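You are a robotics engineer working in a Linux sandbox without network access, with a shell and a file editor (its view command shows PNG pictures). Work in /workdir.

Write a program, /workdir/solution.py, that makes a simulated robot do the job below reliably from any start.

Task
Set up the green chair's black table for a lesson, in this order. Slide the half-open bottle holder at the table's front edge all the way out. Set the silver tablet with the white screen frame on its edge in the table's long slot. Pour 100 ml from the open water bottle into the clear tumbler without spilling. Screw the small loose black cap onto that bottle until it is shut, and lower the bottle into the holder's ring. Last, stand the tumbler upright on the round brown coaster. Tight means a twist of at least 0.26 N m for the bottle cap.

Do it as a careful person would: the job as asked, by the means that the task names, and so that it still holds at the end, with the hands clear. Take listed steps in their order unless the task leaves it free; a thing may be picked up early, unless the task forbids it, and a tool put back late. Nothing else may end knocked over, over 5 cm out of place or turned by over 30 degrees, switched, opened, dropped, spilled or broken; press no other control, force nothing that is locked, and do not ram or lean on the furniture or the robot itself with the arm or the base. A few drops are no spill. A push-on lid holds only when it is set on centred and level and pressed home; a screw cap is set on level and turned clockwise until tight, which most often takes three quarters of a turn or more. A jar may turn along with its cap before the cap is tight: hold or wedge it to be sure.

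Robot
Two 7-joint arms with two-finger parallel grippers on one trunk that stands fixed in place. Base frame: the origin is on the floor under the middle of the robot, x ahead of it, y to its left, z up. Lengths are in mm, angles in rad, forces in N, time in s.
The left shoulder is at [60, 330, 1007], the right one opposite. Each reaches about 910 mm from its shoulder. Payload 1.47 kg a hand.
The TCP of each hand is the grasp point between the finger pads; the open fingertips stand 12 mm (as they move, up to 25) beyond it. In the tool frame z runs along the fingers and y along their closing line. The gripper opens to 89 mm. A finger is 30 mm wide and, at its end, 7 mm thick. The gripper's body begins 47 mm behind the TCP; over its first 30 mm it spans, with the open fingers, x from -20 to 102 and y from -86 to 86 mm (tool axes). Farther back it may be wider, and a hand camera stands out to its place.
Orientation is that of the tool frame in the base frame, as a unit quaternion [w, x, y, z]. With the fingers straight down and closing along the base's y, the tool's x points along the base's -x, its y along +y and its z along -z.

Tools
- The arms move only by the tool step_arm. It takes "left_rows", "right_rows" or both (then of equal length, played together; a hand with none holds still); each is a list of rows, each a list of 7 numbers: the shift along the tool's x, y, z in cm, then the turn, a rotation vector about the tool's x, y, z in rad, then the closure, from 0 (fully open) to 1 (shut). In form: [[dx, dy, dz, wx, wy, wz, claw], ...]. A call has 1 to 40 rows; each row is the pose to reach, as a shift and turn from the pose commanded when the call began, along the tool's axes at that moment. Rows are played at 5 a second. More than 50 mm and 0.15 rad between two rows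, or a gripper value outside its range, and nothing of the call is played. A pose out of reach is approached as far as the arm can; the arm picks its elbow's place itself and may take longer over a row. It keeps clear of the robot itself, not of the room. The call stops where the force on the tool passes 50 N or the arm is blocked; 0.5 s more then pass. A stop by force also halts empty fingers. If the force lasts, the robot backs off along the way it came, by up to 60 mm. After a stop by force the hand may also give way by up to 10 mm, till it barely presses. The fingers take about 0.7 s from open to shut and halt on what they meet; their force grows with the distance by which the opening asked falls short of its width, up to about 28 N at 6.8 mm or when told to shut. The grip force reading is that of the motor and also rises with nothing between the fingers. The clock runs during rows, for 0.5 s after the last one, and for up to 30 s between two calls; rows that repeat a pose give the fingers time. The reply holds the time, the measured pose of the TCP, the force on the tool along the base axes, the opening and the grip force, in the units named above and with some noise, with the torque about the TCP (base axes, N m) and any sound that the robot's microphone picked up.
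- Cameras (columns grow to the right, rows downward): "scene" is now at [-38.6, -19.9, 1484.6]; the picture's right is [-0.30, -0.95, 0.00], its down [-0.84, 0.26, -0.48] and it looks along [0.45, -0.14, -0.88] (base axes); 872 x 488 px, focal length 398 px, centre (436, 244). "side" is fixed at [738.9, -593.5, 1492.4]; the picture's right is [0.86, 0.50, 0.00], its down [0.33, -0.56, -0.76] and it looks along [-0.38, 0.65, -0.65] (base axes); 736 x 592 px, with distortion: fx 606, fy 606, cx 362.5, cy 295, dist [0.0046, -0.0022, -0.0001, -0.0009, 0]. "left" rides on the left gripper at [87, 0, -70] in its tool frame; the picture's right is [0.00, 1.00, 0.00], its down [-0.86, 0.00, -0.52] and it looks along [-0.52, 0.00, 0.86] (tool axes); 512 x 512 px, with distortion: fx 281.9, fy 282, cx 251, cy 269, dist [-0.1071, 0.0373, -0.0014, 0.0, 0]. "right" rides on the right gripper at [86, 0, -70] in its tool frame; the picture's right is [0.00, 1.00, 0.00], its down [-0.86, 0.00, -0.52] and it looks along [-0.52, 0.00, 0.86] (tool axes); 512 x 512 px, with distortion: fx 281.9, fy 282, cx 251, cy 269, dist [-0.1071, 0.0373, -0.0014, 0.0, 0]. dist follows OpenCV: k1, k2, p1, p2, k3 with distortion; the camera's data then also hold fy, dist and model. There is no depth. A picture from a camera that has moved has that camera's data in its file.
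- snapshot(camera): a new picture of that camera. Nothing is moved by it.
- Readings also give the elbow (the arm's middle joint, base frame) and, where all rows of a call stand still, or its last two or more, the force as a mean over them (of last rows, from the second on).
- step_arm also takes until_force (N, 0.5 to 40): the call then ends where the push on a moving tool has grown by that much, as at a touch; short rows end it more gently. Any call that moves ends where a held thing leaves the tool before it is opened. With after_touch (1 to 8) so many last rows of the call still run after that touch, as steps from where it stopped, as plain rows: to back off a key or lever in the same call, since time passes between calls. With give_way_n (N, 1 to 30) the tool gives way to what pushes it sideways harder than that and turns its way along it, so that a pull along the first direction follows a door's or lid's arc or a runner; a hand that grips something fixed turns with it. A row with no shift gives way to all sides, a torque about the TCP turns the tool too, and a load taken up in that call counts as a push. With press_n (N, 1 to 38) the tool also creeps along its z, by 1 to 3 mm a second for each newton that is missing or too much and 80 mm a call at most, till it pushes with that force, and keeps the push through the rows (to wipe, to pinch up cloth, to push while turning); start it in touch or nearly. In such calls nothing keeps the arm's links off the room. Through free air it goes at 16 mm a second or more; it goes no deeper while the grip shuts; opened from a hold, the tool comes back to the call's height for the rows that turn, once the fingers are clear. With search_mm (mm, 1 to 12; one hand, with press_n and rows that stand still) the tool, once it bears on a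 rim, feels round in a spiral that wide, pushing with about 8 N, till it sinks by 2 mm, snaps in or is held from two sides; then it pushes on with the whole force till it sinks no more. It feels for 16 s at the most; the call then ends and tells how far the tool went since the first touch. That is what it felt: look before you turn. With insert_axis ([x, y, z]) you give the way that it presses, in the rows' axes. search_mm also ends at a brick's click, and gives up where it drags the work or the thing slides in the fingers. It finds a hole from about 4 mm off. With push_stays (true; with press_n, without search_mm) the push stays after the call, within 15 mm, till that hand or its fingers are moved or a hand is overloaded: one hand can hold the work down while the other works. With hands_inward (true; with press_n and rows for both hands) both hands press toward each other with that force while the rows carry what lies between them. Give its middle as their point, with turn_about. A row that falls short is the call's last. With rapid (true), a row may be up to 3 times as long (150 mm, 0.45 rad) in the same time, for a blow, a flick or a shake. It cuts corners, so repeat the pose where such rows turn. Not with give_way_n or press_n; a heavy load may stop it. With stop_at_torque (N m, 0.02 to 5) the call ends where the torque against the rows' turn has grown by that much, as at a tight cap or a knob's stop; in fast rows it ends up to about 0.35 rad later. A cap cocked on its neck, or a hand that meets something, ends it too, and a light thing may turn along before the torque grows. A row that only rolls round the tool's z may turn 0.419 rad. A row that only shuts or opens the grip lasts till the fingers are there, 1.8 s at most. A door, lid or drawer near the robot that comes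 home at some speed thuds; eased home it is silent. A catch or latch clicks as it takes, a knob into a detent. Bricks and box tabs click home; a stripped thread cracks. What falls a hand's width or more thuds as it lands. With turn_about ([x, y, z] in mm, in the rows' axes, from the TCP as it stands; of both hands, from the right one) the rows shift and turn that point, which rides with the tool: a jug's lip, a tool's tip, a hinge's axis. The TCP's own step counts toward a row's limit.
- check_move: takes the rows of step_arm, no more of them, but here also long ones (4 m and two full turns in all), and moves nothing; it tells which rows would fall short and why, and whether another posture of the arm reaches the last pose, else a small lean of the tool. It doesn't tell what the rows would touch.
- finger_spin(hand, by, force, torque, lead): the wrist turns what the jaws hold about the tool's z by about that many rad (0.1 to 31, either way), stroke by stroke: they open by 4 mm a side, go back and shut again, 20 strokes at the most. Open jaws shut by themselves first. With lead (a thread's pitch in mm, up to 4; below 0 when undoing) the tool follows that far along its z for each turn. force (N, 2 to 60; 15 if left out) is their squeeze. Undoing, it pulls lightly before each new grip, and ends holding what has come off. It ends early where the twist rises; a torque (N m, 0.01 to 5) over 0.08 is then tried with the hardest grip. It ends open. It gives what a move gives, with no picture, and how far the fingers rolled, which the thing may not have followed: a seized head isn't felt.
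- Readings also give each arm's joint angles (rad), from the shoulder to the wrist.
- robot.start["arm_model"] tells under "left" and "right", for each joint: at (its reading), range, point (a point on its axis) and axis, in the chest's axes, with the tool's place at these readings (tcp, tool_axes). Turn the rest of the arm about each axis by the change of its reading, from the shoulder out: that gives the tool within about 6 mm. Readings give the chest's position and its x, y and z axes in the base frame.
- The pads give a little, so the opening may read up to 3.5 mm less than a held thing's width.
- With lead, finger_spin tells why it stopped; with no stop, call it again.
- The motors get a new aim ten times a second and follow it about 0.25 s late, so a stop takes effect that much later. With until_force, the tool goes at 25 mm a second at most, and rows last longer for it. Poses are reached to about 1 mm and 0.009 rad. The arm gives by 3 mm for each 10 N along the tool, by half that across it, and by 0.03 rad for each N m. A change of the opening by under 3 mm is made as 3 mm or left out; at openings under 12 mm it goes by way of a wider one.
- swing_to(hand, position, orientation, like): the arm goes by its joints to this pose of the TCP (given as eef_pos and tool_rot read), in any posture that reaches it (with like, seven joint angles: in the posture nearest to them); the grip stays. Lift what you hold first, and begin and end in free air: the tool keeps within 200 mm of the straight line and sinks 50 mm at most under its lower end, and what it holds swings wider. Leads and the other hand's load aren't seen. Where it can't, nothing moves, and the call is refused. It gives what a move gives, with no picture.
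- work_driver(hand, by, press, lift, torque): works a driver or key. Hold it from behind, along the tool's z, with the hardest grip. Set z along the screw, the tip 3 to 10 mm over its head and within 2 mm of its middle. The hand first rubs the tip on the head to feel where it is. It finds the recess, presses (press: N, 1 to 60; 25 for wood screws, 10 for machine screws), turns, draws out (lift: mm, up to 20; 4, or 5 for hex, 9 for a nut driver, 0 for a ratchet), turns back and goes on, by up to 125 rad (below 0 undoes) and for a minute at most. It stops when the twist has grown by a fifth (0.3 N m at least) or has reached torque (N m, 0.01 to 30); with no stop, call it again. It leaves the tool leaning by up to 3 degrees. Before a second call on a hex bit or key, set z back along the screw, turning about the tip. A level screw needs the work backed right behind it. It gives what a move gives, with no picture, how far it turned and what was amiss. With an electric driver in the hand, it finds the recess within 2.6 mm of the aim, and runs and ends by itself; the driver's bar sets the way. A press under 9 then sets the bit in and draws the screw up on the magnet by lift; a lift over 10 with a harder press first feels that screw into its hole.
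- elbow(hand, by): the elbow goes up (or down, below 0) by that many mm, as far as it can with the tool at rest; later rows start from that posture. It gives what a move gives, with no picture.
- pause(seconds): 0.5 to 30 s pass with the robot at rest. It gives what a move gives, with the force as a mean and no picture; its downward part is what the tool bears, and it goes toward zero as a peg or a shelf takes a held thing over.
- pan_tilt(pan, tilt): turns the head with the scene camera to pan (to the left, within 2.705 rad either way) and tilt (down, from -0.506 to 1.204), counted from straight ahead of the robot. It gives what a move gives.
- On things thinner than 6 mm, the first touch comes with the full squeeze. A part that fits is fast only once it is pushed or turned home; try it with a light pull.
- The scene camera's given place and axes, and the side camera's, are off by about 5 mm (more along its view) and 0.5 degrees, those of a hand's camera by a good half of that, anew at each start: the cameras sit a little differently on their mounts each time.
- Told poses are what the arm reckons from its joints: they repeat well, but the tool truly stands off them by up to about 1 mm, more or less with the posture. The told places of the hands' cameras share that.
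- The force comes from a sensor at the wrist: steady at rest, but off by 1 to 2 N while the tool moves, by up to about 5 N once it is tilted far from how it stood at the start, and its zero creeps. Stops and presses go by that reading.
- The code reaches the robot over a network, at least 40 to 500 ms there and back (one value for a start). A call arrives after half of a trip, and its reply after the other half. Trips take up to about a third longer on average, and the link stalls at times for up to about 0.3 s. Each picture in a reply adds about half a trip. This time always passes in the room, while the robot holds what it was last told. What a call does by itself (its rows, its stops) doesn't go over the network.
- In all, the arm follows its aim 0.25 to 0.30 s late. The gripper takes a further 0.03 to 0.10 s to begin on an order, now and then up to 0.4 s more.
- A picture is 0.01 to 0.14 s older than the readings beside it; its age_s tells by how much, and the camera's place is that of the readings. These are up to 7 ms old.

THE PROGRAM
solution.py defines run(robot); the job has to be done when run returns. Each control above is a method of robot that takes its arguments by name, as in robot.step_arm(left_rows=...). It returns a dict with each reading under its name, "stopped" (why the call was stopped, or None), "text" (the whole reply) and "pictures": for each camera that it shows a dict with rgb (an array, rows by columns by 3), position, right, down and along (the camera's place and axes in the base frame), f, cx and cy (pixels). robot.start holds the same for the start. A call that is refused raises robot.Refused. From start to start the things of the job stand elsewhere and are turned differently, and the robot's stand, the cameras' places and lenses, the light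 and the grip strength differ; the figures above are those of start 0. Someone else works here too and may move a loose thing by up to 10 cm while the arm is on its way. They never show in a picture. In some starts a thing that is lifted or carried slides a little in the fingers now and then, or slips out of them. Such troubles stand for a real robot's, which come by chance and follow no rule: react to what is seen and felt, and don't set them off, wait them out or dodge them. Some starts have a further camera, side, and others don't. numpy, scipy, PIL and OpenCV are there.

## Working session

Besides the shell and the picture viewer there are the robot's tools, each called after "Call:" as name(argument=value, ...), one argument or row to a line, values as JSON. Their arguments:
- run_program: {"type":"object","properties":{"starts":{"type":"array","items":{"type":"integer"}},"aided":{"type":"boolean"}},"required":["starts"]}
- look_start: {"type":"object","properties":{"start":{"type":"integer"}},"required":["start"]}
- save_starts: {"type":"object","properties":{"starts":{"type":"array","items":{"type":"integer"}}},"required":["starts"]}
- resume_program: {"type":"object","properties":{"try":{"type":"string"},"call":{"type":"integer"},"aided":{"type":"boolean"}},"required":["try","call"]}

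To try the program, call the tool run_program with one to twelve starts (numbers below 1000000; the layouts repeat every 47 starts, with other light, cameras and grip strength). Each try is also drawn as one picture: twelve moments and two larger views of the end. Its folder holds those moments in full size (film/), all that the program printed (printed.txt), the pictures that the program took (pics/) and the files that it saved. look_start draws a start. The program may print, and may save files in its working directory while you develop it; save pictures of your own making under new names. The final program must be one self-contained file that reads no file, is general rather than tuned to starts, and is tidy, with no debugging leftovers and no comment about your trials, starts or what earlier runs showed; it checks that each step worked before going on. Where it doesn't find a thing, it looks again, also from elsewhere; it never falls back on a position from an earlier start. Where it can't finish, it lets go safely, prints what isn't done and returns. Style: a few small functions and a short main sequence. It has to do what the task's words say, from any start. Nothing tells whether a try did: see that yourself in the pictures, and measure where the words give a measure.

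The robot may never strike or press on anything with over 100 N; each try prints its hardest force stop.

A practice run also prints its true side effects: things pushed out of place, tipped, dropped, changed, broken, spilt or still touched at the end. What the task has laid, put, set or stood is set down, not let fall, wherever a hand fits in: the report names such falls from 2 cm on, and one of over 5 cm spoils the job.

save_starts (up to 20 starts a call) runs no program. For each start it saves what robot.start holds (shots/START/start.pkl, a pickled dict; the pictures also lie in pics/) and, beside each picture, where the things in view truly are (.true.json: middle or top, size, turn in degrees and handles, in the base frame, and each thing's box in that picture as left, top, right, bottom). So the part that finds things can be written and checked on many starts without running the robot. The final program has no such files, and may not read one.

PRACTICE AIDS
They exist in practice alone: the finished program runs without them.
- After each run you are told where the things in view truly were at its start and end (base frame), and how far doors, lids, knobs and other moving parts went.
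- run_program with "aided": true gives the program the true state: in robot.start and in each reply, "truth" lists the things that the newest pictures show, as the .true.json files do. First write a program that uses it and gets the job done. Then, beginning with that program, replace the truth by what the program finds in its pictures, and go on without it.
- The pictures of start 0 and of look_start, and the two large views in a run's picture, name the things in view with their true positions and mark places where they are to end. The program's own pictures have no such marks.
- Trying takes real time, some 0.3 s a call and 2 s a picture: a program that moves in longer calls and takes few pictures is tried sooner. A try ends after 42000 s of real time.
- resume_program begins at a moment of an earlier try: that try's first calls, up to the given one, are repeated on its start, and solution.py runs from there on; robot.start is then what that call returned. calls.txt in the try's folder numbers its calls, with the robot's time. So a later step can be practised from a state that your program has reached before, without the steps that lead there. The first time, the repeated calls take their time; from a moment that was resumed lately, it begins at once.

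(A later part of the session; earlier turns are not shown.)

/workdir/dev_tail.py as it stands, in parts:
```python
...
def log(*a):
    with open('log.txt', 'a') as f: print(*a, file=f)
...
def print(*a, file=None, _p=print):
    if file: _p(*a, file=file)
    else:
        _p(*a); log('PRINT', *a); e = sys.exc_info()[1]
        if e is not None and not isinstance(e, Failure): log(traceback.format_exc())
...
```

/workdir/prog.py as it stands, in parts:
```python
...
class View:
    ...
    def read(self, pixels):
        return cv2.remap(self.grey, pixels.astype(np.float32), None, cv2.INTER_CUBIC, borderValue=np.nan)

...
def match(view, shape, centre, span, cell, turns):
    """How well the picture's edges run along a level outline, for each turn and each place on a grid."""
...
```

```bash
cd /workdir; grep -n -B9 -A4 'TRUE.*tumbler moved' runs/033_start119/log.txt | sed 's/ q\[[^]]*\]//' | cut -c1-170 | head -24; python - <<'E'
import pickle,glob,numpy as np
# every jump of a thing while it's not near to a shut hand, over all aided runs with logs
import re
for d in sorted(glob.glob('runs/0[23]*')):
    try: L=open(d+'/log.txt').read().split('\n')
    except OSError: continue
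    for i,l in enumerate(L):
        m=re.match(r'  TRUE #(\d+) (.*) moved \[(.*?)\]',l)
        if m:
            v=np.array([float(x) for x in m[3].split()]); nxt=next((x for x in L[i:] if x.startswith('#')),'x x x')
            if abs(v[2])<2 and np.hypot(*v[:2])>25 and not re.match(r'lift|check_aloft|carry|tip|lower_into|seat_cap|stand_tablet|set_|tighten|serve|push_tablet/move|stow|screw|take_tumbler/move|pour|<mod',nxt.split()[2]): print(d[5:],l[:90],nxt.split()[2])
E
```

```text
117-#109 170s overlook/travel l [514.5, 122.2, 1080.1] F [-0.3, 0.4, -1.0] w 88.9   
118-  see table ls span 30 score 0.65/0.25 ok [364.6 -84.9   1.8] err [-0.4  1.1]
119-  see tumbler l span 12 score 0.70/0.37 ok [643.8  -6.3   0. ] err [0.8 1.7]
120-#112 175s park/travel l [329.7, 479.5, 1100.2] F [-0.2, -0.2, 0.3] w 88.9   
121-  choose take_tumbler option 4/96 gap 33 (0.1s)
122-#113 178s take_tumbler/travel r [662.5, -96.1, 1059.7] F [0.6, 0.0, -0.3] w 88.9   
123-  see tumbler r span 12 score 0.56/0.25 ok [645.1  -7.8   0. ] err [2.1 0.2]
124-#115 180s approach/move r [663.3, -97.6, 939.8] F [1.0, -0.3, 0.0] w 88.9   
125-  see tumbler r span 12 score 0.68/0.25 ok [643.8  -8.1   0. ] err [ 0.8 -0.1]
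126:  TRUE #117 tumbler moved [29. 82.  0.] to [672.  74. 816.]
127-#117 182s approach/move r [653.2, -52.7, 894.4] F [1.1, -0.6, 0.0] w 88.9   
128-  see tumbler r span 12 score 0.07/0.37 NO [643.8  -8.1   0. ] err  true [672.0, 74.0, 816.0]
129-PRINT Could not pour the water: the tumbler is no longer where it was.
130-#119 184s withdraw/move r [663.6, -98.7, 939.8] F [1.1, -0.4, 0.0] w 88.9   
--
279-  choose take_tumbler option 0/96 gap 100 (0.2s)
280-#256 483s take_tumbler/travel r [629.2, -6.4, 1060.4] F [0.7, -0.8, 0.5] w 88.9   
281-  see tumbler r span 12 score 0.57/0.25 ok [673.3  73.7   0. ] err [ 1.3 -0.3]
282-#258 486s approach/move r [629.7, -6.5, 939.8] F [0.8, -0.7, 0.5] w 88.9   
283-  see tumbler r span 12 score 0.64/0.25 ok [672.3  74.3   0. ] err [0.3 0.3]
284-#260 488s approach/move r [650.4, 33.8, 893.9] F [0.6, -0.8, 0.6] w 88.9   
285-  see tumbler r span 12 score 0.66/0.25 ok [673.6  73.6   0. ] err [ 1.6 -0.4]
286-#262 490s approach/move r [674.1, 73.9, 848.2] F [0.7, -0.6, 0.3] w 88.9   
287-#263 492s take/grip r [674.3, 74.1, 848.7] F [0.6, -0.3, 2.9] w 78.8   
033_start119   TRUE #117 tumbler moved [29. 82.  0.] to [672.  74. 816.] approach/move
035_start112   TRUE #15 tumbler moved [-30.  40.  -1.] to [639. 262. 854.] tum/legs
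035_start112   TRUE #18 tumbler moved [ 30. -39.   1.] to [669. 223. 855.] tum/legs
035_start112   TRUE #19 tumbler moved [-30.  39.  -1.] to [639. 262. 854.] tum/legs
035_start112   TRUE #20 tumbler moved [ 30. -40.   1.] to [669. 222. 855.] tum/legs
035_start112   TRUE #21 tumbler moved [-30.  41.  -1.] to [639. 263. 854.] tum/legs
035_start112   TRUE #22 tumbler moved [ 30. -41.   1.] to [669. 222. 855.] tum/legs
035_start112   TRUE #35 water bottle moved [-10. -59.   0.] to [507.  52. 897.] bot/legs
035_start112   TRUE #36 water bottle moved [10. 59.  0.] to [517. 111. 897.] bot/legs
035_start112   TRUE #37 water bottle moved [ -9. -59.   0.] to [508.  52. 897.] bot/legs
035_start112   TRUE #38 water bottle moved [ 8. 58.  0.] to [516. 110. 897.] bot/legs
035_start112   TRUE #39 water bottle moved [ -9. -58.   0.] to [507.  52. 897.] bot/legs
035_start112   TRUE #40 water bottle moved [10. 59.  0.] to [517. 111. 897.] bot/legs
035_start112   TRUE #41 water bottle moved [ -9. -59.  -1.] to [508.  52. 896.] bot/legs
035_start112   TRUE #42 water bottle moved [ 9. 59.  1.] to [517. 111. 897.] bot/legs
035_start112   TRUE #55 tumbler moved [-30.  40.  -1.] to [638. 262. 855.] tum/legs
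035_start112   TRUE #56 tumbler moved [ 31. -40.   1.] to [669. 222. 856.] tum/legs
035_start112   TRUE #57 tumbler moved [-31.  40.   0.] to [638. 262. 856.] tum/legs
035_start112   TRUE #58 tumbler moved [ 30. -40.   0.] to [668. 222. 856.] tum/legs
035_start112   TRUE #59 tumbler moved [-30.  40.   0.] to [638. 262. 856.] tum/legs
035_start112   TRUE #60 tumbler moved [ 30. -41.   0.] to [668. 221. 856.] tum/legs
035_start112   TRUE #61 tumbler moved [-29.  41.  -1.] to [639. 262. 855.] tum/legs
035_start112   TRUE #62 tumbler moved [ 29. -40.   1.] to [668. 222. 856.] tum/legs
035_start112   TRUE #75 water bottle moved [ -9. -59.   0.] to [508.  53. 896.] bot/legs
035_start112   TRUE #76 water bottle moved [ 9. 59.  1.] to [517. 112. 897.] bot/legs
035_start112   TRUE #77 water bottle moved [-10. -59.  -1.] to [507.  53. 896.] bot/legs
035_start112   TRUE #78 water bottle moved [10. 59.  1.] to [517. 112. 897.] bot/legs
035_start112   TRUE #79 water bottle moved [ -9. -59.  -1.] to [508.  53. 896.] bot/legs
035_start112   TRUE #80 water bottle moved [ 8. 59.  0.] to [516. 112. 896.] bot/legs
035_start112   TRUE #81 water bottle moved [ -8. -59.   0.] to [508.  53. 896.] bot/legs
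035_start112   TRUE #82 water bottle moved [ 8. 59.  0.] to [516. 112. 896.] bot/legs
035_start112   TRUE #95 tumbler moved [-30.  40.   0.] to [637. 263. 855.] tum/legs
035_start112   TRUE #96 tumbler moved [ 31. -40.   0.] to [668. 223. 855.] tum/legs
035_start112   TRUE #97 tumbler moved [-31.  40.   0.] to [637. 263. 855.] tum/legs
035_start112   TRUE #98 tumbler moved [ 31. -40.   1.] to [668. 223. 856.] tum/legs
035_start112   TRUE #101 tumbler moved [-30.  40.   0.] to [638. 263. 856.] tum/legs
035_start112   TRUE #102 tumbler moved [ 30. -40.  -1.] to [668. 223. 855.] tum/legs
035_start112   TRUE #115 water bottle moved [ -9. -59.  -1.] to [508.  55. 896.] bot/legs
035_start112   TRUE #117 water bottle moved [ -8. -59.  -1.] to [508.  55. 897.] bot/legs
035_start112   TRUE #118 water bottle moved [ 9. 59.  0.] to [517. 114. 897.] bot/legs
035_start112   TRUE #119 water bottle moved [-10. -60.   0.] to [507.  54. 897.] bot/legs
035_start112   TRUE #120 water bottle moved [10. 60.  0.] to [517. 114. 897.] bot/legs
035_start112   TRUE #121 water bottle moved [ -9. -59.  -1.] to [508.  55. 896.] bot/legs
035_start112   TRUE #122 water bottle moved [ 9. 59.  1.] to [517. 114. 897.] bot/legs
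035_start112   TRUE #135 tumbler moved [-30.  40.   1.] to [638. 263. 857.] tum/legs
035_start112   TRUE #136 tumbler moved [ 30. -40.  -1.] to [668. 223. 856.] tum/legs
035_start112   TRUE #137 tumbler moved [-30.  39.   1.] to [638. 262. 857.] tum/legs
035_start112   TRUE #138 tumbler moved [ 30. -39.  -1.] to [668. 223. 856.] tum/legs
035_start112   TRUE #139 tumbler moved [-30.  39.   0.] to [638. 262. 856.] tum/legs
035_start112   TRUE #140 tumbler moved [ 30. -39.   1.] to [668. 223. 857.] tum/legs
035_start112   TRUE #141 tumbler moved [-30.  40.  -1.] to [638. 263. 856.] tum/legs
035_start112   TRUE #142 tumbler moved [ 30. -40.   0.] to [668. 223. 856.] tum/legs
035_start112   TRUE #155 water bottle moved [ -9. -59.   0.] to [508.  56. 897.] bot/legs
035_start112   TRUE #156 water bottle moved [ 9. 59.  0.] to [517. 115. 897.] bot/legs
035_start112   TRUE #157 water bottle moved [ -9. -58.   0.] to [508.  57. 897.] bot/legs
035_start112   TRUE #158 water bottle moved [ 9. 58.  0.] to [517. 115. 897.] bot/legs
035_start112   TRUE #159 water bottle moved [ -9. -59.   0.] to [508.  56. 897.] bot/legs
035_start112   TRUE #160 water bottle moved [ 9. 58.  0.] to [517. 114. 897.] bot/legs
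035_start112   TRUE #161 water bottle moved [ -9. -57.   0.] to [508.  57. 897.] bot/legs
035_start112   TRUE #162 water bottle moved [ 9. 58. -1.] to [517. 115. 896.] bot/legs
035_start117   TRUE #15 tumbler moved [-30.  41.   0.] to [688. 214. 855.] tum/legs
035_start117   TRUE #16 tumbler moved [ 31. -41.   0.] to [719. 173. 855.] tum/legs
035_start117   TRUE #17 tumbler moved [-31.  40.   0.] to [688. 213. 855.] tum/legs
035_start117   TRUE #18 tumbler moved [ 30. -39.   0.] to [718. 174. 855.] tum/legs
035_start117   TRUE #19 tumbler moved [-30.  39.   0.] to [688. 213. 855.] tum/legs
035_start117   TRUE #20 tumbler moved [ 30. -40.   0.] to [718. 173. 855.] tum/legs
035_start117   TRUE #21 tumbler moved [-30.  41.  -1.] to [688. 214. 854.] tum/legs
035_start117   TRUE #22 tumbler moved [ 30. -41.   1.] to [718. 173. 855.] tum/legs
035_start117   TRUE #35 water bottle moved [-29. -52.   0.] to [597. -45. 897.] bot/legs
035_start117   TRUE #36 water bottle moved [29. 52.  0.] to [626.   7. 897.] bot/legs
035_start117   TRUE #37 water bottle moved [-29. -53.   0.] to [597. -46. 897.] bot/legs
035_start117   TRUE #38 water bottle moved [29. 53.  0.] to [626.   7. 897.] bot/legs
035_start117   TRUE #39 water bottle moved [-29. -53.   0.] to [597. -46. 897.] bot/legs
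035_start117   TRUE #40 water bottle moved [29. 53.  0.] to [626.   7. 897.] bot/legs
035_start117   TRUE #41 water bottle moved [-29. -53.  -1.] to [597. -46. 896.] bot/legs
035_start117   TRUE #42 water bottle moved [29. 53.  1.] to [626.   7. 897.] bot/legs
035_start117   TRUE #55 tumbler moved [-31.  41.  -1.] to [688. 214. 855.] tum/legs
035_start117   TRUE #56 tumbler moved [ 31. -41.   1.] to [719. 173. 856.] tum/legs
035_start117   TRUE #57 tumbler moved [-31.  41.   0.] to [688. 214. 856.] tum/legs
035_start117   TRUE #58 tumbler moved [ 30. -42.   0.] to [718. 172. 856.] tum/legs
035_start117   TRUE #59 tumbler moved [-30.  42.  -1.] to [688. 214. 855.] tum/legs
035_start117   TRUE #60 tumbler moved [ 30. -40.   1.] to [718. 174. 856.] tum/legs
035_start117   TRUE #61 tumbler moved [-30.  39.  -1.] to [688. 213. 855.] tum/legs
035_start117   TRUE #62 tumbler moved [ 30. -40.   1.] to [718. 173. 856.] tum/legs
035_start117   TRUE #82 tumbler moved [-30.  39.   0.] to [689. 212. 856.] tum/legs
035_start117   TRUE #83 tumbler moved [ 30. -39.   0.] to [719. 173. 856.] tum/legs
035_start117   TRUE #84 tumbler moved [-30.  40.   0.] to [689. 213. 856.] tum/legs
035_start117   TRUE #85 tumbler moved [ 31. -41.   0.] to [720. 172. 856.] tum/legs
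035_start117   TRUE #86 tumbler moved [-31.  41.   1.] to [689. 213. 857.] tum/legs
035_start117   TRUE #87 tumbler moved [ 31. -40.  -1.] to [720. 173. 856.] tum/legs
035_start117   TRUE #88 tumbler moved [-30.  40.   0.] to [690. 213. 856.] tum/legs
035_start117   TRUE #89 tumbler moved [ 30. -40.  -1.] to [720. 173. 855.] tum/legs
035_start117   TRUE #102 water bottle moved [-28. -52.   0.] to [599. -45. 897.] bot/legs
035_start117   TRUE #103 water bottle moved [28. 52. -1.] to [627.   7. 896.] bot/legs
035_start117   TRUE #104 water bottle moved [-28. -52.   1.] to [599. -45. 897.] bot/legs
035_start117   TRUE #105 water bottle moved [28. 52.  0.] to [627.   7. 897.] bot/legs
035_start117   TRUE #106 water bottle moved [-28. -52.  -1.] to [599. -45. 896.] bot/legs
035_start117   TRUE #107 water bottle moved [28. 53.  1.] to [627.   8. 897.] bot/legs
035_start117   TRUE #108 water bottle moved [-28. -53.   0.] to [599. -45. 897.] bot/legs
035_start117   TRUE #109 water bottle moved [28. 53. -1.] to [627.   8. 896.] bot/legs
035_start117   TRUE #122 tumbler moved [-30.  40.   0.] to [689. 212. 856.] tum/legs
035_start117   TRUE #123 tumbler moved [ 30. -40.   0.] to [719. 172. 856.] tum/legs
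035_start117   TRUE #124 tumbler moved [-30.  41.   0.] to [689. 213. 856.] tum/legs
035_start117   TRUE #125 tumbler moved [ 30. -41.   0.] to [719. 172. 856.] tum/legs
035_start117   TRUE #126 tumbler moved [-30.  41.   0.] to [689. 213. 856.] tum/legs
035_start117   TRUE #129 tumbler moved [ 30. -41.  -1.] to [719. 172. 856.] tum/legs
035_start119   TRUE #12 tumbler moved [ 5. 29.  1.] to [648.  22. 840.] bear/move
035_start119   TRUE #13 tumbler moved [ 3. 31.  0.] to [651.  53. 840.] bear/move
035_start119   TRUE #15 tumbler moved [ 5. 30.  1.] to [660. 113. 839.] bear/move
035_start119   TRUE #16 tumbler moved [ 3. 30.  0.] to [663. 143. 839.] bear/move
035_start119   TRUE #17 tumbler moved [ 5. 29.  0.] to [668. 172. 839.] bear/move
035_start119   TRUE #19 tumbler moved [-29.  40.   1.] to [639. 212. 856.] tum/legs
035_start119   TRUE #21 tumbler moved [-31.  40.   1.] to [638. 212. 855.] tum/legs
035_start119   TRUE #22 tumbler moved [ 31. -40.   0.] to [669. 172. 855.] tum/legs
035_start119   TRUE #23 tumbler moved [-31.  41.   0.] to [638. 213. 855.] tum/legs
035_start119   TRUE #24 tumbler moved [ 30. -42.  -1.] to [668. 171. 854.] tum/legs
035_start119   TRUE #25 tumbler moved [-29.  42.   1.] to [639. 213. 855.] tum/legs
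035_start119   TRUE #26 tumbler moved [ 29. -41.   0.] to [668. 172. 855.] tum/legs
035_start119   TRUE #52 tumbler moved [-31.  40.   1.] to [637. 213. 857.] tum/legs
035_start119   TRUE #55 tumbler moved [ 31. -41.  -1.] to [668. 172. 856.] tum/legs
035_start119   TRUE #56 tumbler moved [-30.  40.   0.] to [638. 212. 856.] tum/legs
035_start119   TRUE #57 tumbler moved [ 30. -39.   0.] to [668. 173. 856.] tum/legs
035_start119   TRUE #58 tumbler moved [-31.  39.   0.] to [637. 212. 856.] tum/legs
035_start119   TRUE #59 tumbler moved [ 31. -39.   0.] to [668. 173. 856.] tum/legs
035_start119   TRUE #72 water bottle moved [  2. -60.  -1.] to [527. -78. 896.] bot/legs
035_start119   TRUE #73 water bottle moved [-2. 60.  1.] to [525. -18. 897.] bot/legs
035_start119   TRUE #74 water bottle moved [  2. -60.   0.] to [527. -78. 897.] bot/legs
035_start119   TRUE #75 water bottle moved [-3. 60.  0.] to [524. -18. 897.] bot/legs
035_start119   TRUE #76 water bottle moved [  3. -60.   0.] to [527. -78. 897.] bot/legs
035_start119   TRUE #77 water bottle moved [-2. 60.  0.] to [525. -18. 897.] bot/legs
035_start119   TRUE #78 water bottle moved [  2. -60.   0.] to [527. -78. 897.] bot/legs
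035_start119   TRUE #79 water bottle moved [-3. 60.  0.] to [524. -18. 897.] bot/legs
035_start119   TRUE #92 tumbler moved [-30.  40.   0.] to [638. 213. 856.] tum/legs
035_start119   TRUE #93 tumbler moved [ 30. -40.   0.] to [668. 173. 856.] tum/legs
035_start119   TRUE #94 tumbler moved [-29.  40.  -1.] to [639. 213. 855.] tum/legs
035_start119   TRUE #95 tumbler moved [ 29. -40.   1.] to [668. 173. 856.] tum/legs
035_start119   TRUE #96 tumbler moved [-29.  40.   0.] to [639. 213. 856.] tum/legs
035_start119   TRUE #97 tumbler moved [ 29. -40.   0.] to [668. 173. 856.] tum/legs
035_start119   TRUE #98 tumbler moved [-30.  41.   0.] to [638. 214. 856.] tum/legs
035_start119   TRUE #99 tumbler moved [ 30. -40.   1.] to [668. 174. 857.] tum/legs
035_start119   TRUE #112 water bottle moved [  1. -60.   0.] to [526. -76. 897.] bot/legs
035_start119   TRUE #113 water bottle moved [-1. 60.  0.] to [525. -16. 897.] bot/legs
035_start119   TRUE #114 water bottle moved [  2. -60.   1.] to [527. -76. 898.] bot/legs
035_start119   TRUE #115 water bottle moved [-3. 61. -1.] to [524. -15. 897.] bot/legs
035_start119   TRUE #116 water bottle moved [  3. -61.   0.] to [527. -76. 897.] bot/legs
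035_start119   TRUE #117 water bottle moved [-3. 60.  0.] to [524. -16. 897.] bot/legs
035_start119   TRUE #119 water bottle moved [-2. 58. -1.] to [525. -19. 894.] bot/legs
035_start119   TRUE #132 tumbler moved [-30.  40.   0.] to [638. 213. 857.] tum/legs
035_start119   TRUE #133 tumbler moved [ 30. -41.  -1.] to [668. 172. 856.] tum/legs
035_start119   TRUE #134 tumbler moved [-30.  41.   1.] to [638. 213. 857.] tum/legs
035_start119   TRUE #135 tumbler moved [ 29. -40.  -1.] to [667. 173. 856.] tum/legs
035_start119   TRUE #136 tumbler moved [-29.  40.   1.] to [638. 213. 857.] tum/legs
035_start119   TRUE #137 tumbler moved [ 30. -40.  -1.] to [668. 173. 856.] tum/legs
035_start119   TRUE #138 tumbler moved [-31.  40.   0.] to [637. 213. 856.] tum/legs
< truncated lines 179-272 >
...-29.  40.   0.] to [640. 212. 855.] tum/legs
035_start202   TRUE #60 tumbler moved [ 29. -40.   0.] to [669. 172. 855.] tum/legs
035_start202   TRUE #61 tumbler moved [-30.  41.   1.] to [639. 213. 856.] tum/legs
035_start202   TRUE #62 tumbler moved [ 30. -41.  -1.] to [669. 172. 855.] tum/legs
035_start202   TRUE #63 tumbler moved [-30.  41.   1.] to [639. 213. 856.] tum/legs
035_start202   TRUE #64 tumbler moved [ 30. -40.  -1.] to [669. 173. 855.] tum/legs
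035_start202   TRUE #77 water bottle moved [  1. -59.   0.] to [545. -69. 897.] bot/legs
035_start202   TRUE #78 water bottle moved [-1. 59.  0.] to [544. -10. 897.] bot/legs
035_start202   TRUE #79 water bottle moved [  2. -60.   0.] to [546. -70. 897.] bot/legs
035_start202   TRUE #80 water bottle moved [-2. 61.  1.] to [544.  -9. 898.] bot/legs
035_start202   TRUE #83 water bottle moved [  2. -60.  -1.] to [546. -70. 897.] bot/legs
035_start202   TRUE #84 water bottle moved [-2. 61.  0.] to [544.  -9. 897.] bot/legs
035_start202   TRUE #97 tumbler moved [-30.  39.   0.] to [639. 212. 856.] tum/legs
035_start202   TRUE #98 tumbler moved [ 30. -39.   0.] to [669. 173. 856.] tum/legs
035_start202   TRUE #99 tumbler moved [-31.  40.  -1.] to [638. 213. 855.] tum/legs
035_start202   TRUE #100 tumbler moved [ 31. -41.   1.] to [669. 172. 856.] tum/legs
035_start202   TRUE #101 tumbler moved [-29.  41.   0.] to [640. 213. 856.] tum/legs
035_start202   TRUE #102 tumbler moved [ 29. -41.   0.] to [669. 172. 856.] tum/legs
035_start202   TRUE #103 tumbler moved [-30.  41.  -1.] to [639. 213. 855.] tum/legs
035_start202   TRUE #104 tumbler moved [ 30. -39.   1.] to [669. 174. 856.] tum/legs
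035_start202   TRUE #117 water bottle moved [  1. -59.   0.] to [546. -67. 897.] bot/legs
035_start202   TRUE #118 water bottle moved [-1. 59.  0.] to [545.  -8. 897.] bot/legs
035_start202   TRUE #119 water bottle moved [  1. -60.   1.] to [546. -68. 898.] bot/legs
035_start202   TRUE #120 water bottle moved [-2. 60. -1.] to [544.  -8. 897.] bot/legs
035_start202   TRUE #121 water bottle moved [  2. -60.   0.] to [546. -68. 897.] bot/legs
035_start202   TRUE #123 water bottle moved [  2. -61.   0.] to [547. -71. 893.] bot/legs
035_start202   TRUE #124 water bottle moved [-2. 61.  0.] to [545. -10. 893.] bot/legs
035_start202   TRUE #137 tumbler moved [-30.  40.   0.] to [640. 212. 856.] tum/legs
035_start202   TRUE #138 tumbler moved [ 30. -40.   1.] to [670. 172. 857.] tum/legs
035_start202   TRUE #139 tumbler moved [-31.  40.  -1.] to [639. 212. 856.] tum/legs
035_start202   TRUE #140 tumbler moved [ 30. -40.  -1.] to [669. 172. 855.] tum/legs
035_start202   TRUE #141 tumbler moved [-30.  40.   1.] to [639. 212. 856.] tum/legs
035_start202   TRUE #142 tumbler moved [ 31. -40.   0.] to [670. 172. 856.] tum/legs
035_start202   TRUE #143 tumbler moved [-30.  40.   0.] to [640. 212. 856.] tum/legs
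035_start202   TRUE #144 tumbler moved [ 30. -40.   1.] to [670. 172. 857.] tum/legs
035_start202   TRUE #157 water bottle moved [  1. -60.   0.] to [546. -66. 896.] bot/legs
035_start202   TRUE #158 water bottle moved [-2. 61.  1.] to [544.  -5. 897.] bot/legs
035_start202   TRUE #159 water bottle moved [  2. -61.  -1.] to [546. -66. 896.] bot/legs
035_start202   TRUE #160 water bottle moved [-2. 60.  0.] to [544.  -6. 896.] bot/legs
035_start202   TRUE #161 water bottle moved [  2. -59.   0.] to [546. -65. 896.] bot/legs
035_start202   TRUE #162 water bottle moved [-1. 59.  1.] to [545.  -6. 897.] bot/legs
035_start202   TRUE #163 water bottle moved [  1. -60.  -1.] to [546. -66. 896.] bot/legs
035_start202   TRUE #164 water bottle moved [-2. 60.  1.] to [544.  -6. 897.] bot/legs
035_start204   TRUE #12 tumbler moved [19. 22.  1.] to [601.  91. 840.] bear/move
035_start204   TRUE #13 tumbler moved [20. 23. -1.] to [621. 114. 839.] bear/move
035_start204   TRUE #14 tumbler moved [17. 23.  1.] to [638. 137. 840.] bear/move
035_start204   TRUE #15 tumbler moved [-6. 28. -1.] to [632. 165. 839.] bear/move
035_start204   TRUE #17 tumbler moved [-6. 28. -1.] to [619. 222. 840.] bear/move
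035_start204   TRUE #19 tumbler moved [-31.  40.   0.] to [588. 262. 856.] tum/legs
035_start204   TRUE #20 tumbler moved [ 31. -40.  -1.] to [619. 222. 855.] tum/legs
035_start204   TRUE #24 tumbler moved [ 31. -40.   0.] to [618. 225. 852.] tum/legs
035_start204   TRUE #25 tumbler moved [-30.  40.   0.] to [588. 265. 852.] tum/legs
035_start204   TRUE #26 tumbler moved [ 31. -40.   0.] to [619. 225. 852.] tum/legs
035_start204   TRUE #39 water bottle moved [ -9. -59.  -1.] to [477.   8. 896.] bot/legs
035_start204   TRUE #40 water bottle moved [ 9. 58.  1.] to [486.  66. 897.] bot/legs
035_start204   TRUE #41 water bottle moved [ -8. -59.   0.] to [478.   7. 897.] bot/legs
035_start204   TRUE #43 water bottle moved [ -7. -60.  -1.] to [478.   7. 894.] bot/legs
035_start204   TRUE #44 water bottle moved [ 7. 59.  1.] to [485.  66. 895.] bot/legs
035_start204   TRUE #45 water bottle moved [ -8. -58.  -1.] to [477.   8. 894.] bot/legs
035_start204   TRUE #46 water bottle moved [ 9. 58.  0.] to [486.  66. 894.] bot/legs
035_start204   TRUE #59 tumbler moved [-29.  40.  -1.] to [589. 263. 855.] tum/legs
035_start204   TRUE #60 tumbler moved [ 30. -40.   1.] to [619. 223. 856.] tum/legs
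035_start204   TRUE #61 tumbler moved [-31.  40.   0.] to [588. 263. 856.] tum/legs
035_start204   TRUE #62 tumbler moved [ 30. -41.  -1.] to [618. 222. 855.] tum/legs
035_start204   TRUE #63 tumbler moved [-30.  40.   0.] to [588. 262. 855.] tum/legs
035_start204   TRUE #64 tumbler moved [ 31. -39.   1.] to [619. 223. 856.] tum/legs
035_start204   TRUE #65 tumbler moved [-31.  39.   0.] to [588. 262. 856.] tum/legs
035_start204   TRUE #66 tumbler moved [ 31. -40.  -1.] to [619. 222. 855.] tum/legs
035_start204   TRUE #79 water bottle moved [ -8. -59.   0.] to [478.   9. 896.] bot/legs
035_start204   TRUE #80 water bottle moved [ 7. 58.  0.] to [485.  67. 896.] bot/legs
035_start204   TRUE #81 water bottle moved [ -8. -57.   0.] to [477.  10. 896.] bot/legs
035_start204   TRUE #82 water bottle moved [ 8. 57. -1.] to [485.  67. 895.] bot/legs
035_start204   TRUE #83 water bottle moved [ -8. -59.  -1.] to [477.   8. 894.] bot/legs
035_start204   TRUE #84 water bottle moved [ 8. 59. -1.] to [485.  67. 893.] bot/legs
035_start204   TRUE #85 water bottle moved [ -8. -61.   0.] to [477.   6. 893.] bot/legs
035_start204   TRUE #86 water bottle moved [ 8. 61.  0.] to [485.  67. 893.] bot/legs
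035_start204   TRUE #99 tumbler moved [-29.  40.   1.] to [590. 263. 857.] tum/legs
035_start204   TRUE #100 tumbler moved [ 29. -40.  -1.] to [619. 223. 856.] tum/legs
035_start204   TRUE #101 tumbler moved [-31.  40.   0.] to [588. 263. 856.] tum/legs
035_start204   TRUE #102 tumbler moved [ 31. -40.   0.] to [619. 223. 856.] tum/legs
035_start204   TRUE #103 tumbler moved [-30.  41.   1.] to [589. 264. 857.] tum/legs
035_start204   TRUE #104 tumbler moved [ 29. -41.  -1.] to [618. 223. 856.] tum/legs
035_start204   TRUE #105 tumbler moved [-29.  41.   1.] to [589. 264. 857.] tum/legs
035_start204   TRUE #106 tumbler moved [ 31. -41.  -1.] to [620. 223. 856.] tum/legs
035_start204   TRUE #119 water bottle moved [ -9. -59.   0.] to [475.   0. 871.] bot/legs
035_start204   TRUE #120 water bottle moved [10. 61.  0.] to [485.  61. 871.] bot/legs
035_start204   TRUE #121 water bottle moved [-10. -61.   0.] to [475.   0. 871.] bot/legs
035_start204   TRUE #122 water bottle moved [ 9. 60.  1.] to [484.  60. 872.] bot/legs
035_start204   TRUE #124 water bottle moved [ 8. 60.  1.] to [484.  60. 869.] bot/legs
035_start204   TRUE #125 water bottle moved [ -8. -60.  -1.] to [476.   0. 868.] bot/legs
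035_start204   TRUE #126 water bottle moved [ 8. 60.  0.] to [484.  60. 868.] bot/legs
035_start204   TRUE #139 tumbler moved [-31.  40.   0.] to [587. 263. 837.] tum/legs
035_start204   TRUE #140 tumbler moved [ 31. -40.  -1.] to [618. 223. 836.] tum/legs
035_start204   TRUE #141 tumbler moved [-31.  41.   1.] to [587. 264. 837.] tum/legs
035_start204   TRUE #142 tumbler moved [ 31. -41.   0.] to [618. 223. 837.] tum/legs
035_start204   TRUE #143 tumbler moved [-30.  40.   0.] to [588. 263. 837.] tum/legs
035_start204   TRUE #144 tumbler moved [ 30. -40.   0.] to [618. 223. 837.] tum/legs
035_start204   TRUE #145 tumbler moved [-31.  40.   0.] to [587. 263. 837.] tum/legs
035_start204   TRUE #146 tumbler moved [ 30. -40.  -1.] to [617. 223. 836.] tum/legs
035_start204   TRUE #159 water bottle moved [ -9. -60.   0.] to [480.  28. 897.] bot/legs
035_start204   TRUE #160 water bottle moved [ 9. 60.  0.] to [489.  88. 897.] bot/legs
035_start204   TRUE #161 water bottle moved [ -9. -60.   0.] to [480.  28. 897.] bot/legs
035_start204   TRUE #162 water bottle moved [ 9. 60.  0.] to [489.  88. 897.] bot/legs
035_start204   TRUE #163 water bottle moved [ -8. -60.   1.] to [481.  28. 898.] bot/legs
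035_start204   TRUE #165 water bottle moved [ -8. -59.   1.] to [481.  29. 897.] bot/legs
035_start204   TRUE #166 water bottle moved [ 8. 60.  1.] to [489.  89. 898.] bot/legs
035_start206   TRUE #22 tumbler moved [-20.  22.   1.] to [645. 243. 856.] tum/legs
035_start206   TRUE #23 tumbler moved [ 19. -21.  -1.] to [664. 222. 855.] tum/legs
035_start207   TRUE #12 tumbler moved [-3. 27.  0.] to [683. -10. 840.] bear/move
035_start207   TRUE #13 tumbler moved [-3. 26.  0.] to [680.  16. 840.] bear/move
035_start207   TRUE #14 tumbler moved [-3. 27.  0.] to [677.  43. 840.] bear/move
035_start207   TRUE #15 tumbler moved [-4. 26.  1.] to [673.  69. 841.] bear/move
035_start207   TRUE #16 tumbler moved [-2. 27. -1.] to [671.  96. 840.] bear/move
035_start207   TRUE #17 tumbler moved [-3. 26. -1.] to [668. 122. 839.] bear/move
035_start207   TRUE #19 tumbler moved [-30.  40.   0.] to [638. 162. 856.] tum/legs
035_start207   TRUE #20 tumbler moved [ 30. -39.   0.] to [668. 123. 856.] tum/legs
035_start207   TRUE #21 tumbler moved [-30.  39.   1.] to [638. 162. 857.] tum/legs
035_start207   TRUE #24 tumbler moved [ 30. -41.  -1.] to [668. 122. 856.] tum/legs
035_start207   TRUE #25 tumbler moved [-30.  40.   0.] to [638. 162. 856.] tum/legs
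035_start207   TRUE #26 tumbler moved [ 30. -40.  -1.] to [668. 122. 855.] tum/legs
035_start207   TRUE #39 water bottle moved [  2. -60.   0.] to [ 533. -119.  897.] bot/legs
035_start207   TRUE #40 water bottle moved [-2. 61. -1.] to [531. -58. 896.] bot/legs
035_start207   TRUE #41 water bottle moved [  2. -60.   0.] to [ 533. -118.  896.] bot/legs
035_start207   TRUE #42 water bottle moved [-2. 59.  0.] to [531. -59. 896.] bot/legs
035_start207   TRUE #43 water bottle moved [  2. -60.   0.] to [ 533. -119.  896.] bot/legs
035_start207   TRUE #44 water bottle moved [-2. 60.  1.] to [531. -59. 897.] bot/legs
035_start207   TRUE #45 water bottle moved [  3. -59.  -1.] to [ 534. -118.  896.] bot/legs
035_start207   TRUE #46 water bottle moved [-3. 59.  1.] to [531. -59. 897.] bot/legs
035_start207   TRUE #59 tumbler moved [-30.  40.  -1.] to [638. 163. 855.] tum/legs
035_start207   TRUE #60 tumbler moved [ 31. -41.   1.] to [669. 122. 856.] tum/legs
035_start207   TRUE #61 tumbler moved [-31.  42.   0.] to [638. 164. 856.] tum/legs
035_start207   TRUE #62 tumbler moved [ 30. -41.   1.] to [668. 123. 857.] tum/legs
035_start207   TRUE #63 tumbler moved [-30.  40.  -1.] to [638. 163. 856.] tum/legs
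035_start207   TRUE #64 tumbler moved [ 31. -40.   1.] to [669. 123. 857.] tum/legs
035_start207   TRUE #65 tumbler moved [-32.  40.  -1.] to [637. 163. 856.] tum/legs
035_start207   TRUE #66 tumbler moved [ 32. -40.  -1.] to [669. 123. 855.] tum/legs
035_start207   TRUE #79 water bottle moved [  2. -60.   0.] to [ 533. -117.  897.] bot/legs
035_start207   TRUE #80 water bottle moved [-1. 60.  1.] to [532. -57. 898.] bot/legs
035_start207   TRUE #81 water bottle moved [  1. -60.  -1.] to [ 533. -117.  897.] bot/legs
035_start207   TRUE #82 water bottle moved [-2. 61. -1.] to [531. -56. 896.] bot/legs
035_start207   TRUE #84 water bottle moved [-2. 61. -1.] to [531. -56. 897.] bot/legs
035_start207   TRUE #85 water bottle moved [  2. -61.   0.] to [ 533. -117.  897.] bot/legs
035_start207   TRUE #86 water bottle moved [-2. 60. -1.] to [531. -57. 896.] bot/legs
035_start207   TRUE #99 tumbler moved [-30.  40.   0.] to [638. 163. 855.] tum/legs
035_start207   TRUE #100 tumbler moved [ 29. -41.   0.] to [667. 122. 855.] tum/legs
035_start207   TRUE #101 tumbler moved [-29.  42.   0.] to [638. 164. 855.] tum/legs
035_start207   TRUE #102 tumbler moved [ 30. -41.   1.] to [668. 123. 856.] tum/legs
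035_start207   TRUE #103 tumbler moved [-30.  41.   0.] to [638. 164. 856.] tum/legs
035_start207   TRUE #104 tumbler moved [ 30. -41.  -1.] to [668. 123. 855.] tum/legs
035_start207   TRUE #105 tumbler moved [-30.  39.   0.] to [638. 162. 855.] tum/legs
035_start207   TRUE #106 tumbler moved [ 30. -39.   0.] to [668. 123. 855.] tum/legs
035_start207   TRUE #119 water bottle moved [  1. -59.   0.] to [ 532. -115.  897.] bot/legs
035_start207   TRUE #120 water bottle moved [-1. 60.  0.] to [531. -55. 897.] bot/legs
035_start207   TRUE #121 water bottle moved [  2. -62.   0.] to [ 533. -117.  897.] bot/legs
035_start207   TRUE #122 water bottle moved [-2. 61.  0.] to [531. -56. 897.] bot/legs
035_start207   TRUE #123 water bottle moved [  2. -59.   0.] to [ 533. -115.  897.] bot/legs
035_start207   TRUE #124 water bottle moved [-2. 59.  0.] to [531. -56. 897.] bot/legs
035_start207   TRUE #125 water bottle moved [  2. -60.   0.] to [ 533. -116.  897.] bot/legs
035_start207   TRUE #126 water bottle moved [-2. 61.  1.] to [531. -55. 898.] bot/legs
035_start207   TRUE #139 tumbler moved [-30.  40.   0.] to [638. 163. 856.] tum/legs
035_start207   TRUE #140 tumbler moved [ 30. -40.  -1.] to [668. 123. 855.] tum/legs
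035_start207   TRUE #143 tumbler moved [-32.  40.   1.] to [637. 163. 856.] tum/legs
035_start207   TRUE #144 tumbler moved [ 31. -40.  -1.] to [668. 123. 855.] tum/legs
035_start207   TRUE #145 tumbler moved [-30.  40.   1.] to [638. 163. 856.] tum/legs
035_start207   TRUE #146 tumbler moved [ 30. -41.  -1.] to [668. 122. 855.] tum/legs
035_start207   TRUE #159 water bottle moved [  1. -60.   0.] to [ 534. -114.  897.] bot/legs
035_start207   TRUE #160 water bottle moved [-1. 60.  0.] to [533. -54. 897.] bot/legs
035_start207   TRUE #161 water bottle moved [  1. -60.   0.] to [ 534. -114.  897.] bot/legs
035_start207   TRUE #162 water bottle moved [-3. 60. -1.] to [531. -54. 896.] bot/legs
035_start207   TRUE #163 water bottle moved [  3. -60.   0.] to [ 534. -114.  896.] bot/legs
035_start207   TRUE #164 water bottle moved [-2. 60.  1.] to [532. -54. 897.] bot/legs
035_start207   TRUE #165 water bottle moved [  1. -59.   0.] to [ 533. -113.  897.] bot/legs
035_start207   TRUE #166 water bottle moved [ 0. 59. -1.] to [533. -54. 896.] bot/legs
038_start245   TRUE #124 tumbler moved [-87.   6.   0.] to [553.   9. 816.] watch_tumbler/move
```

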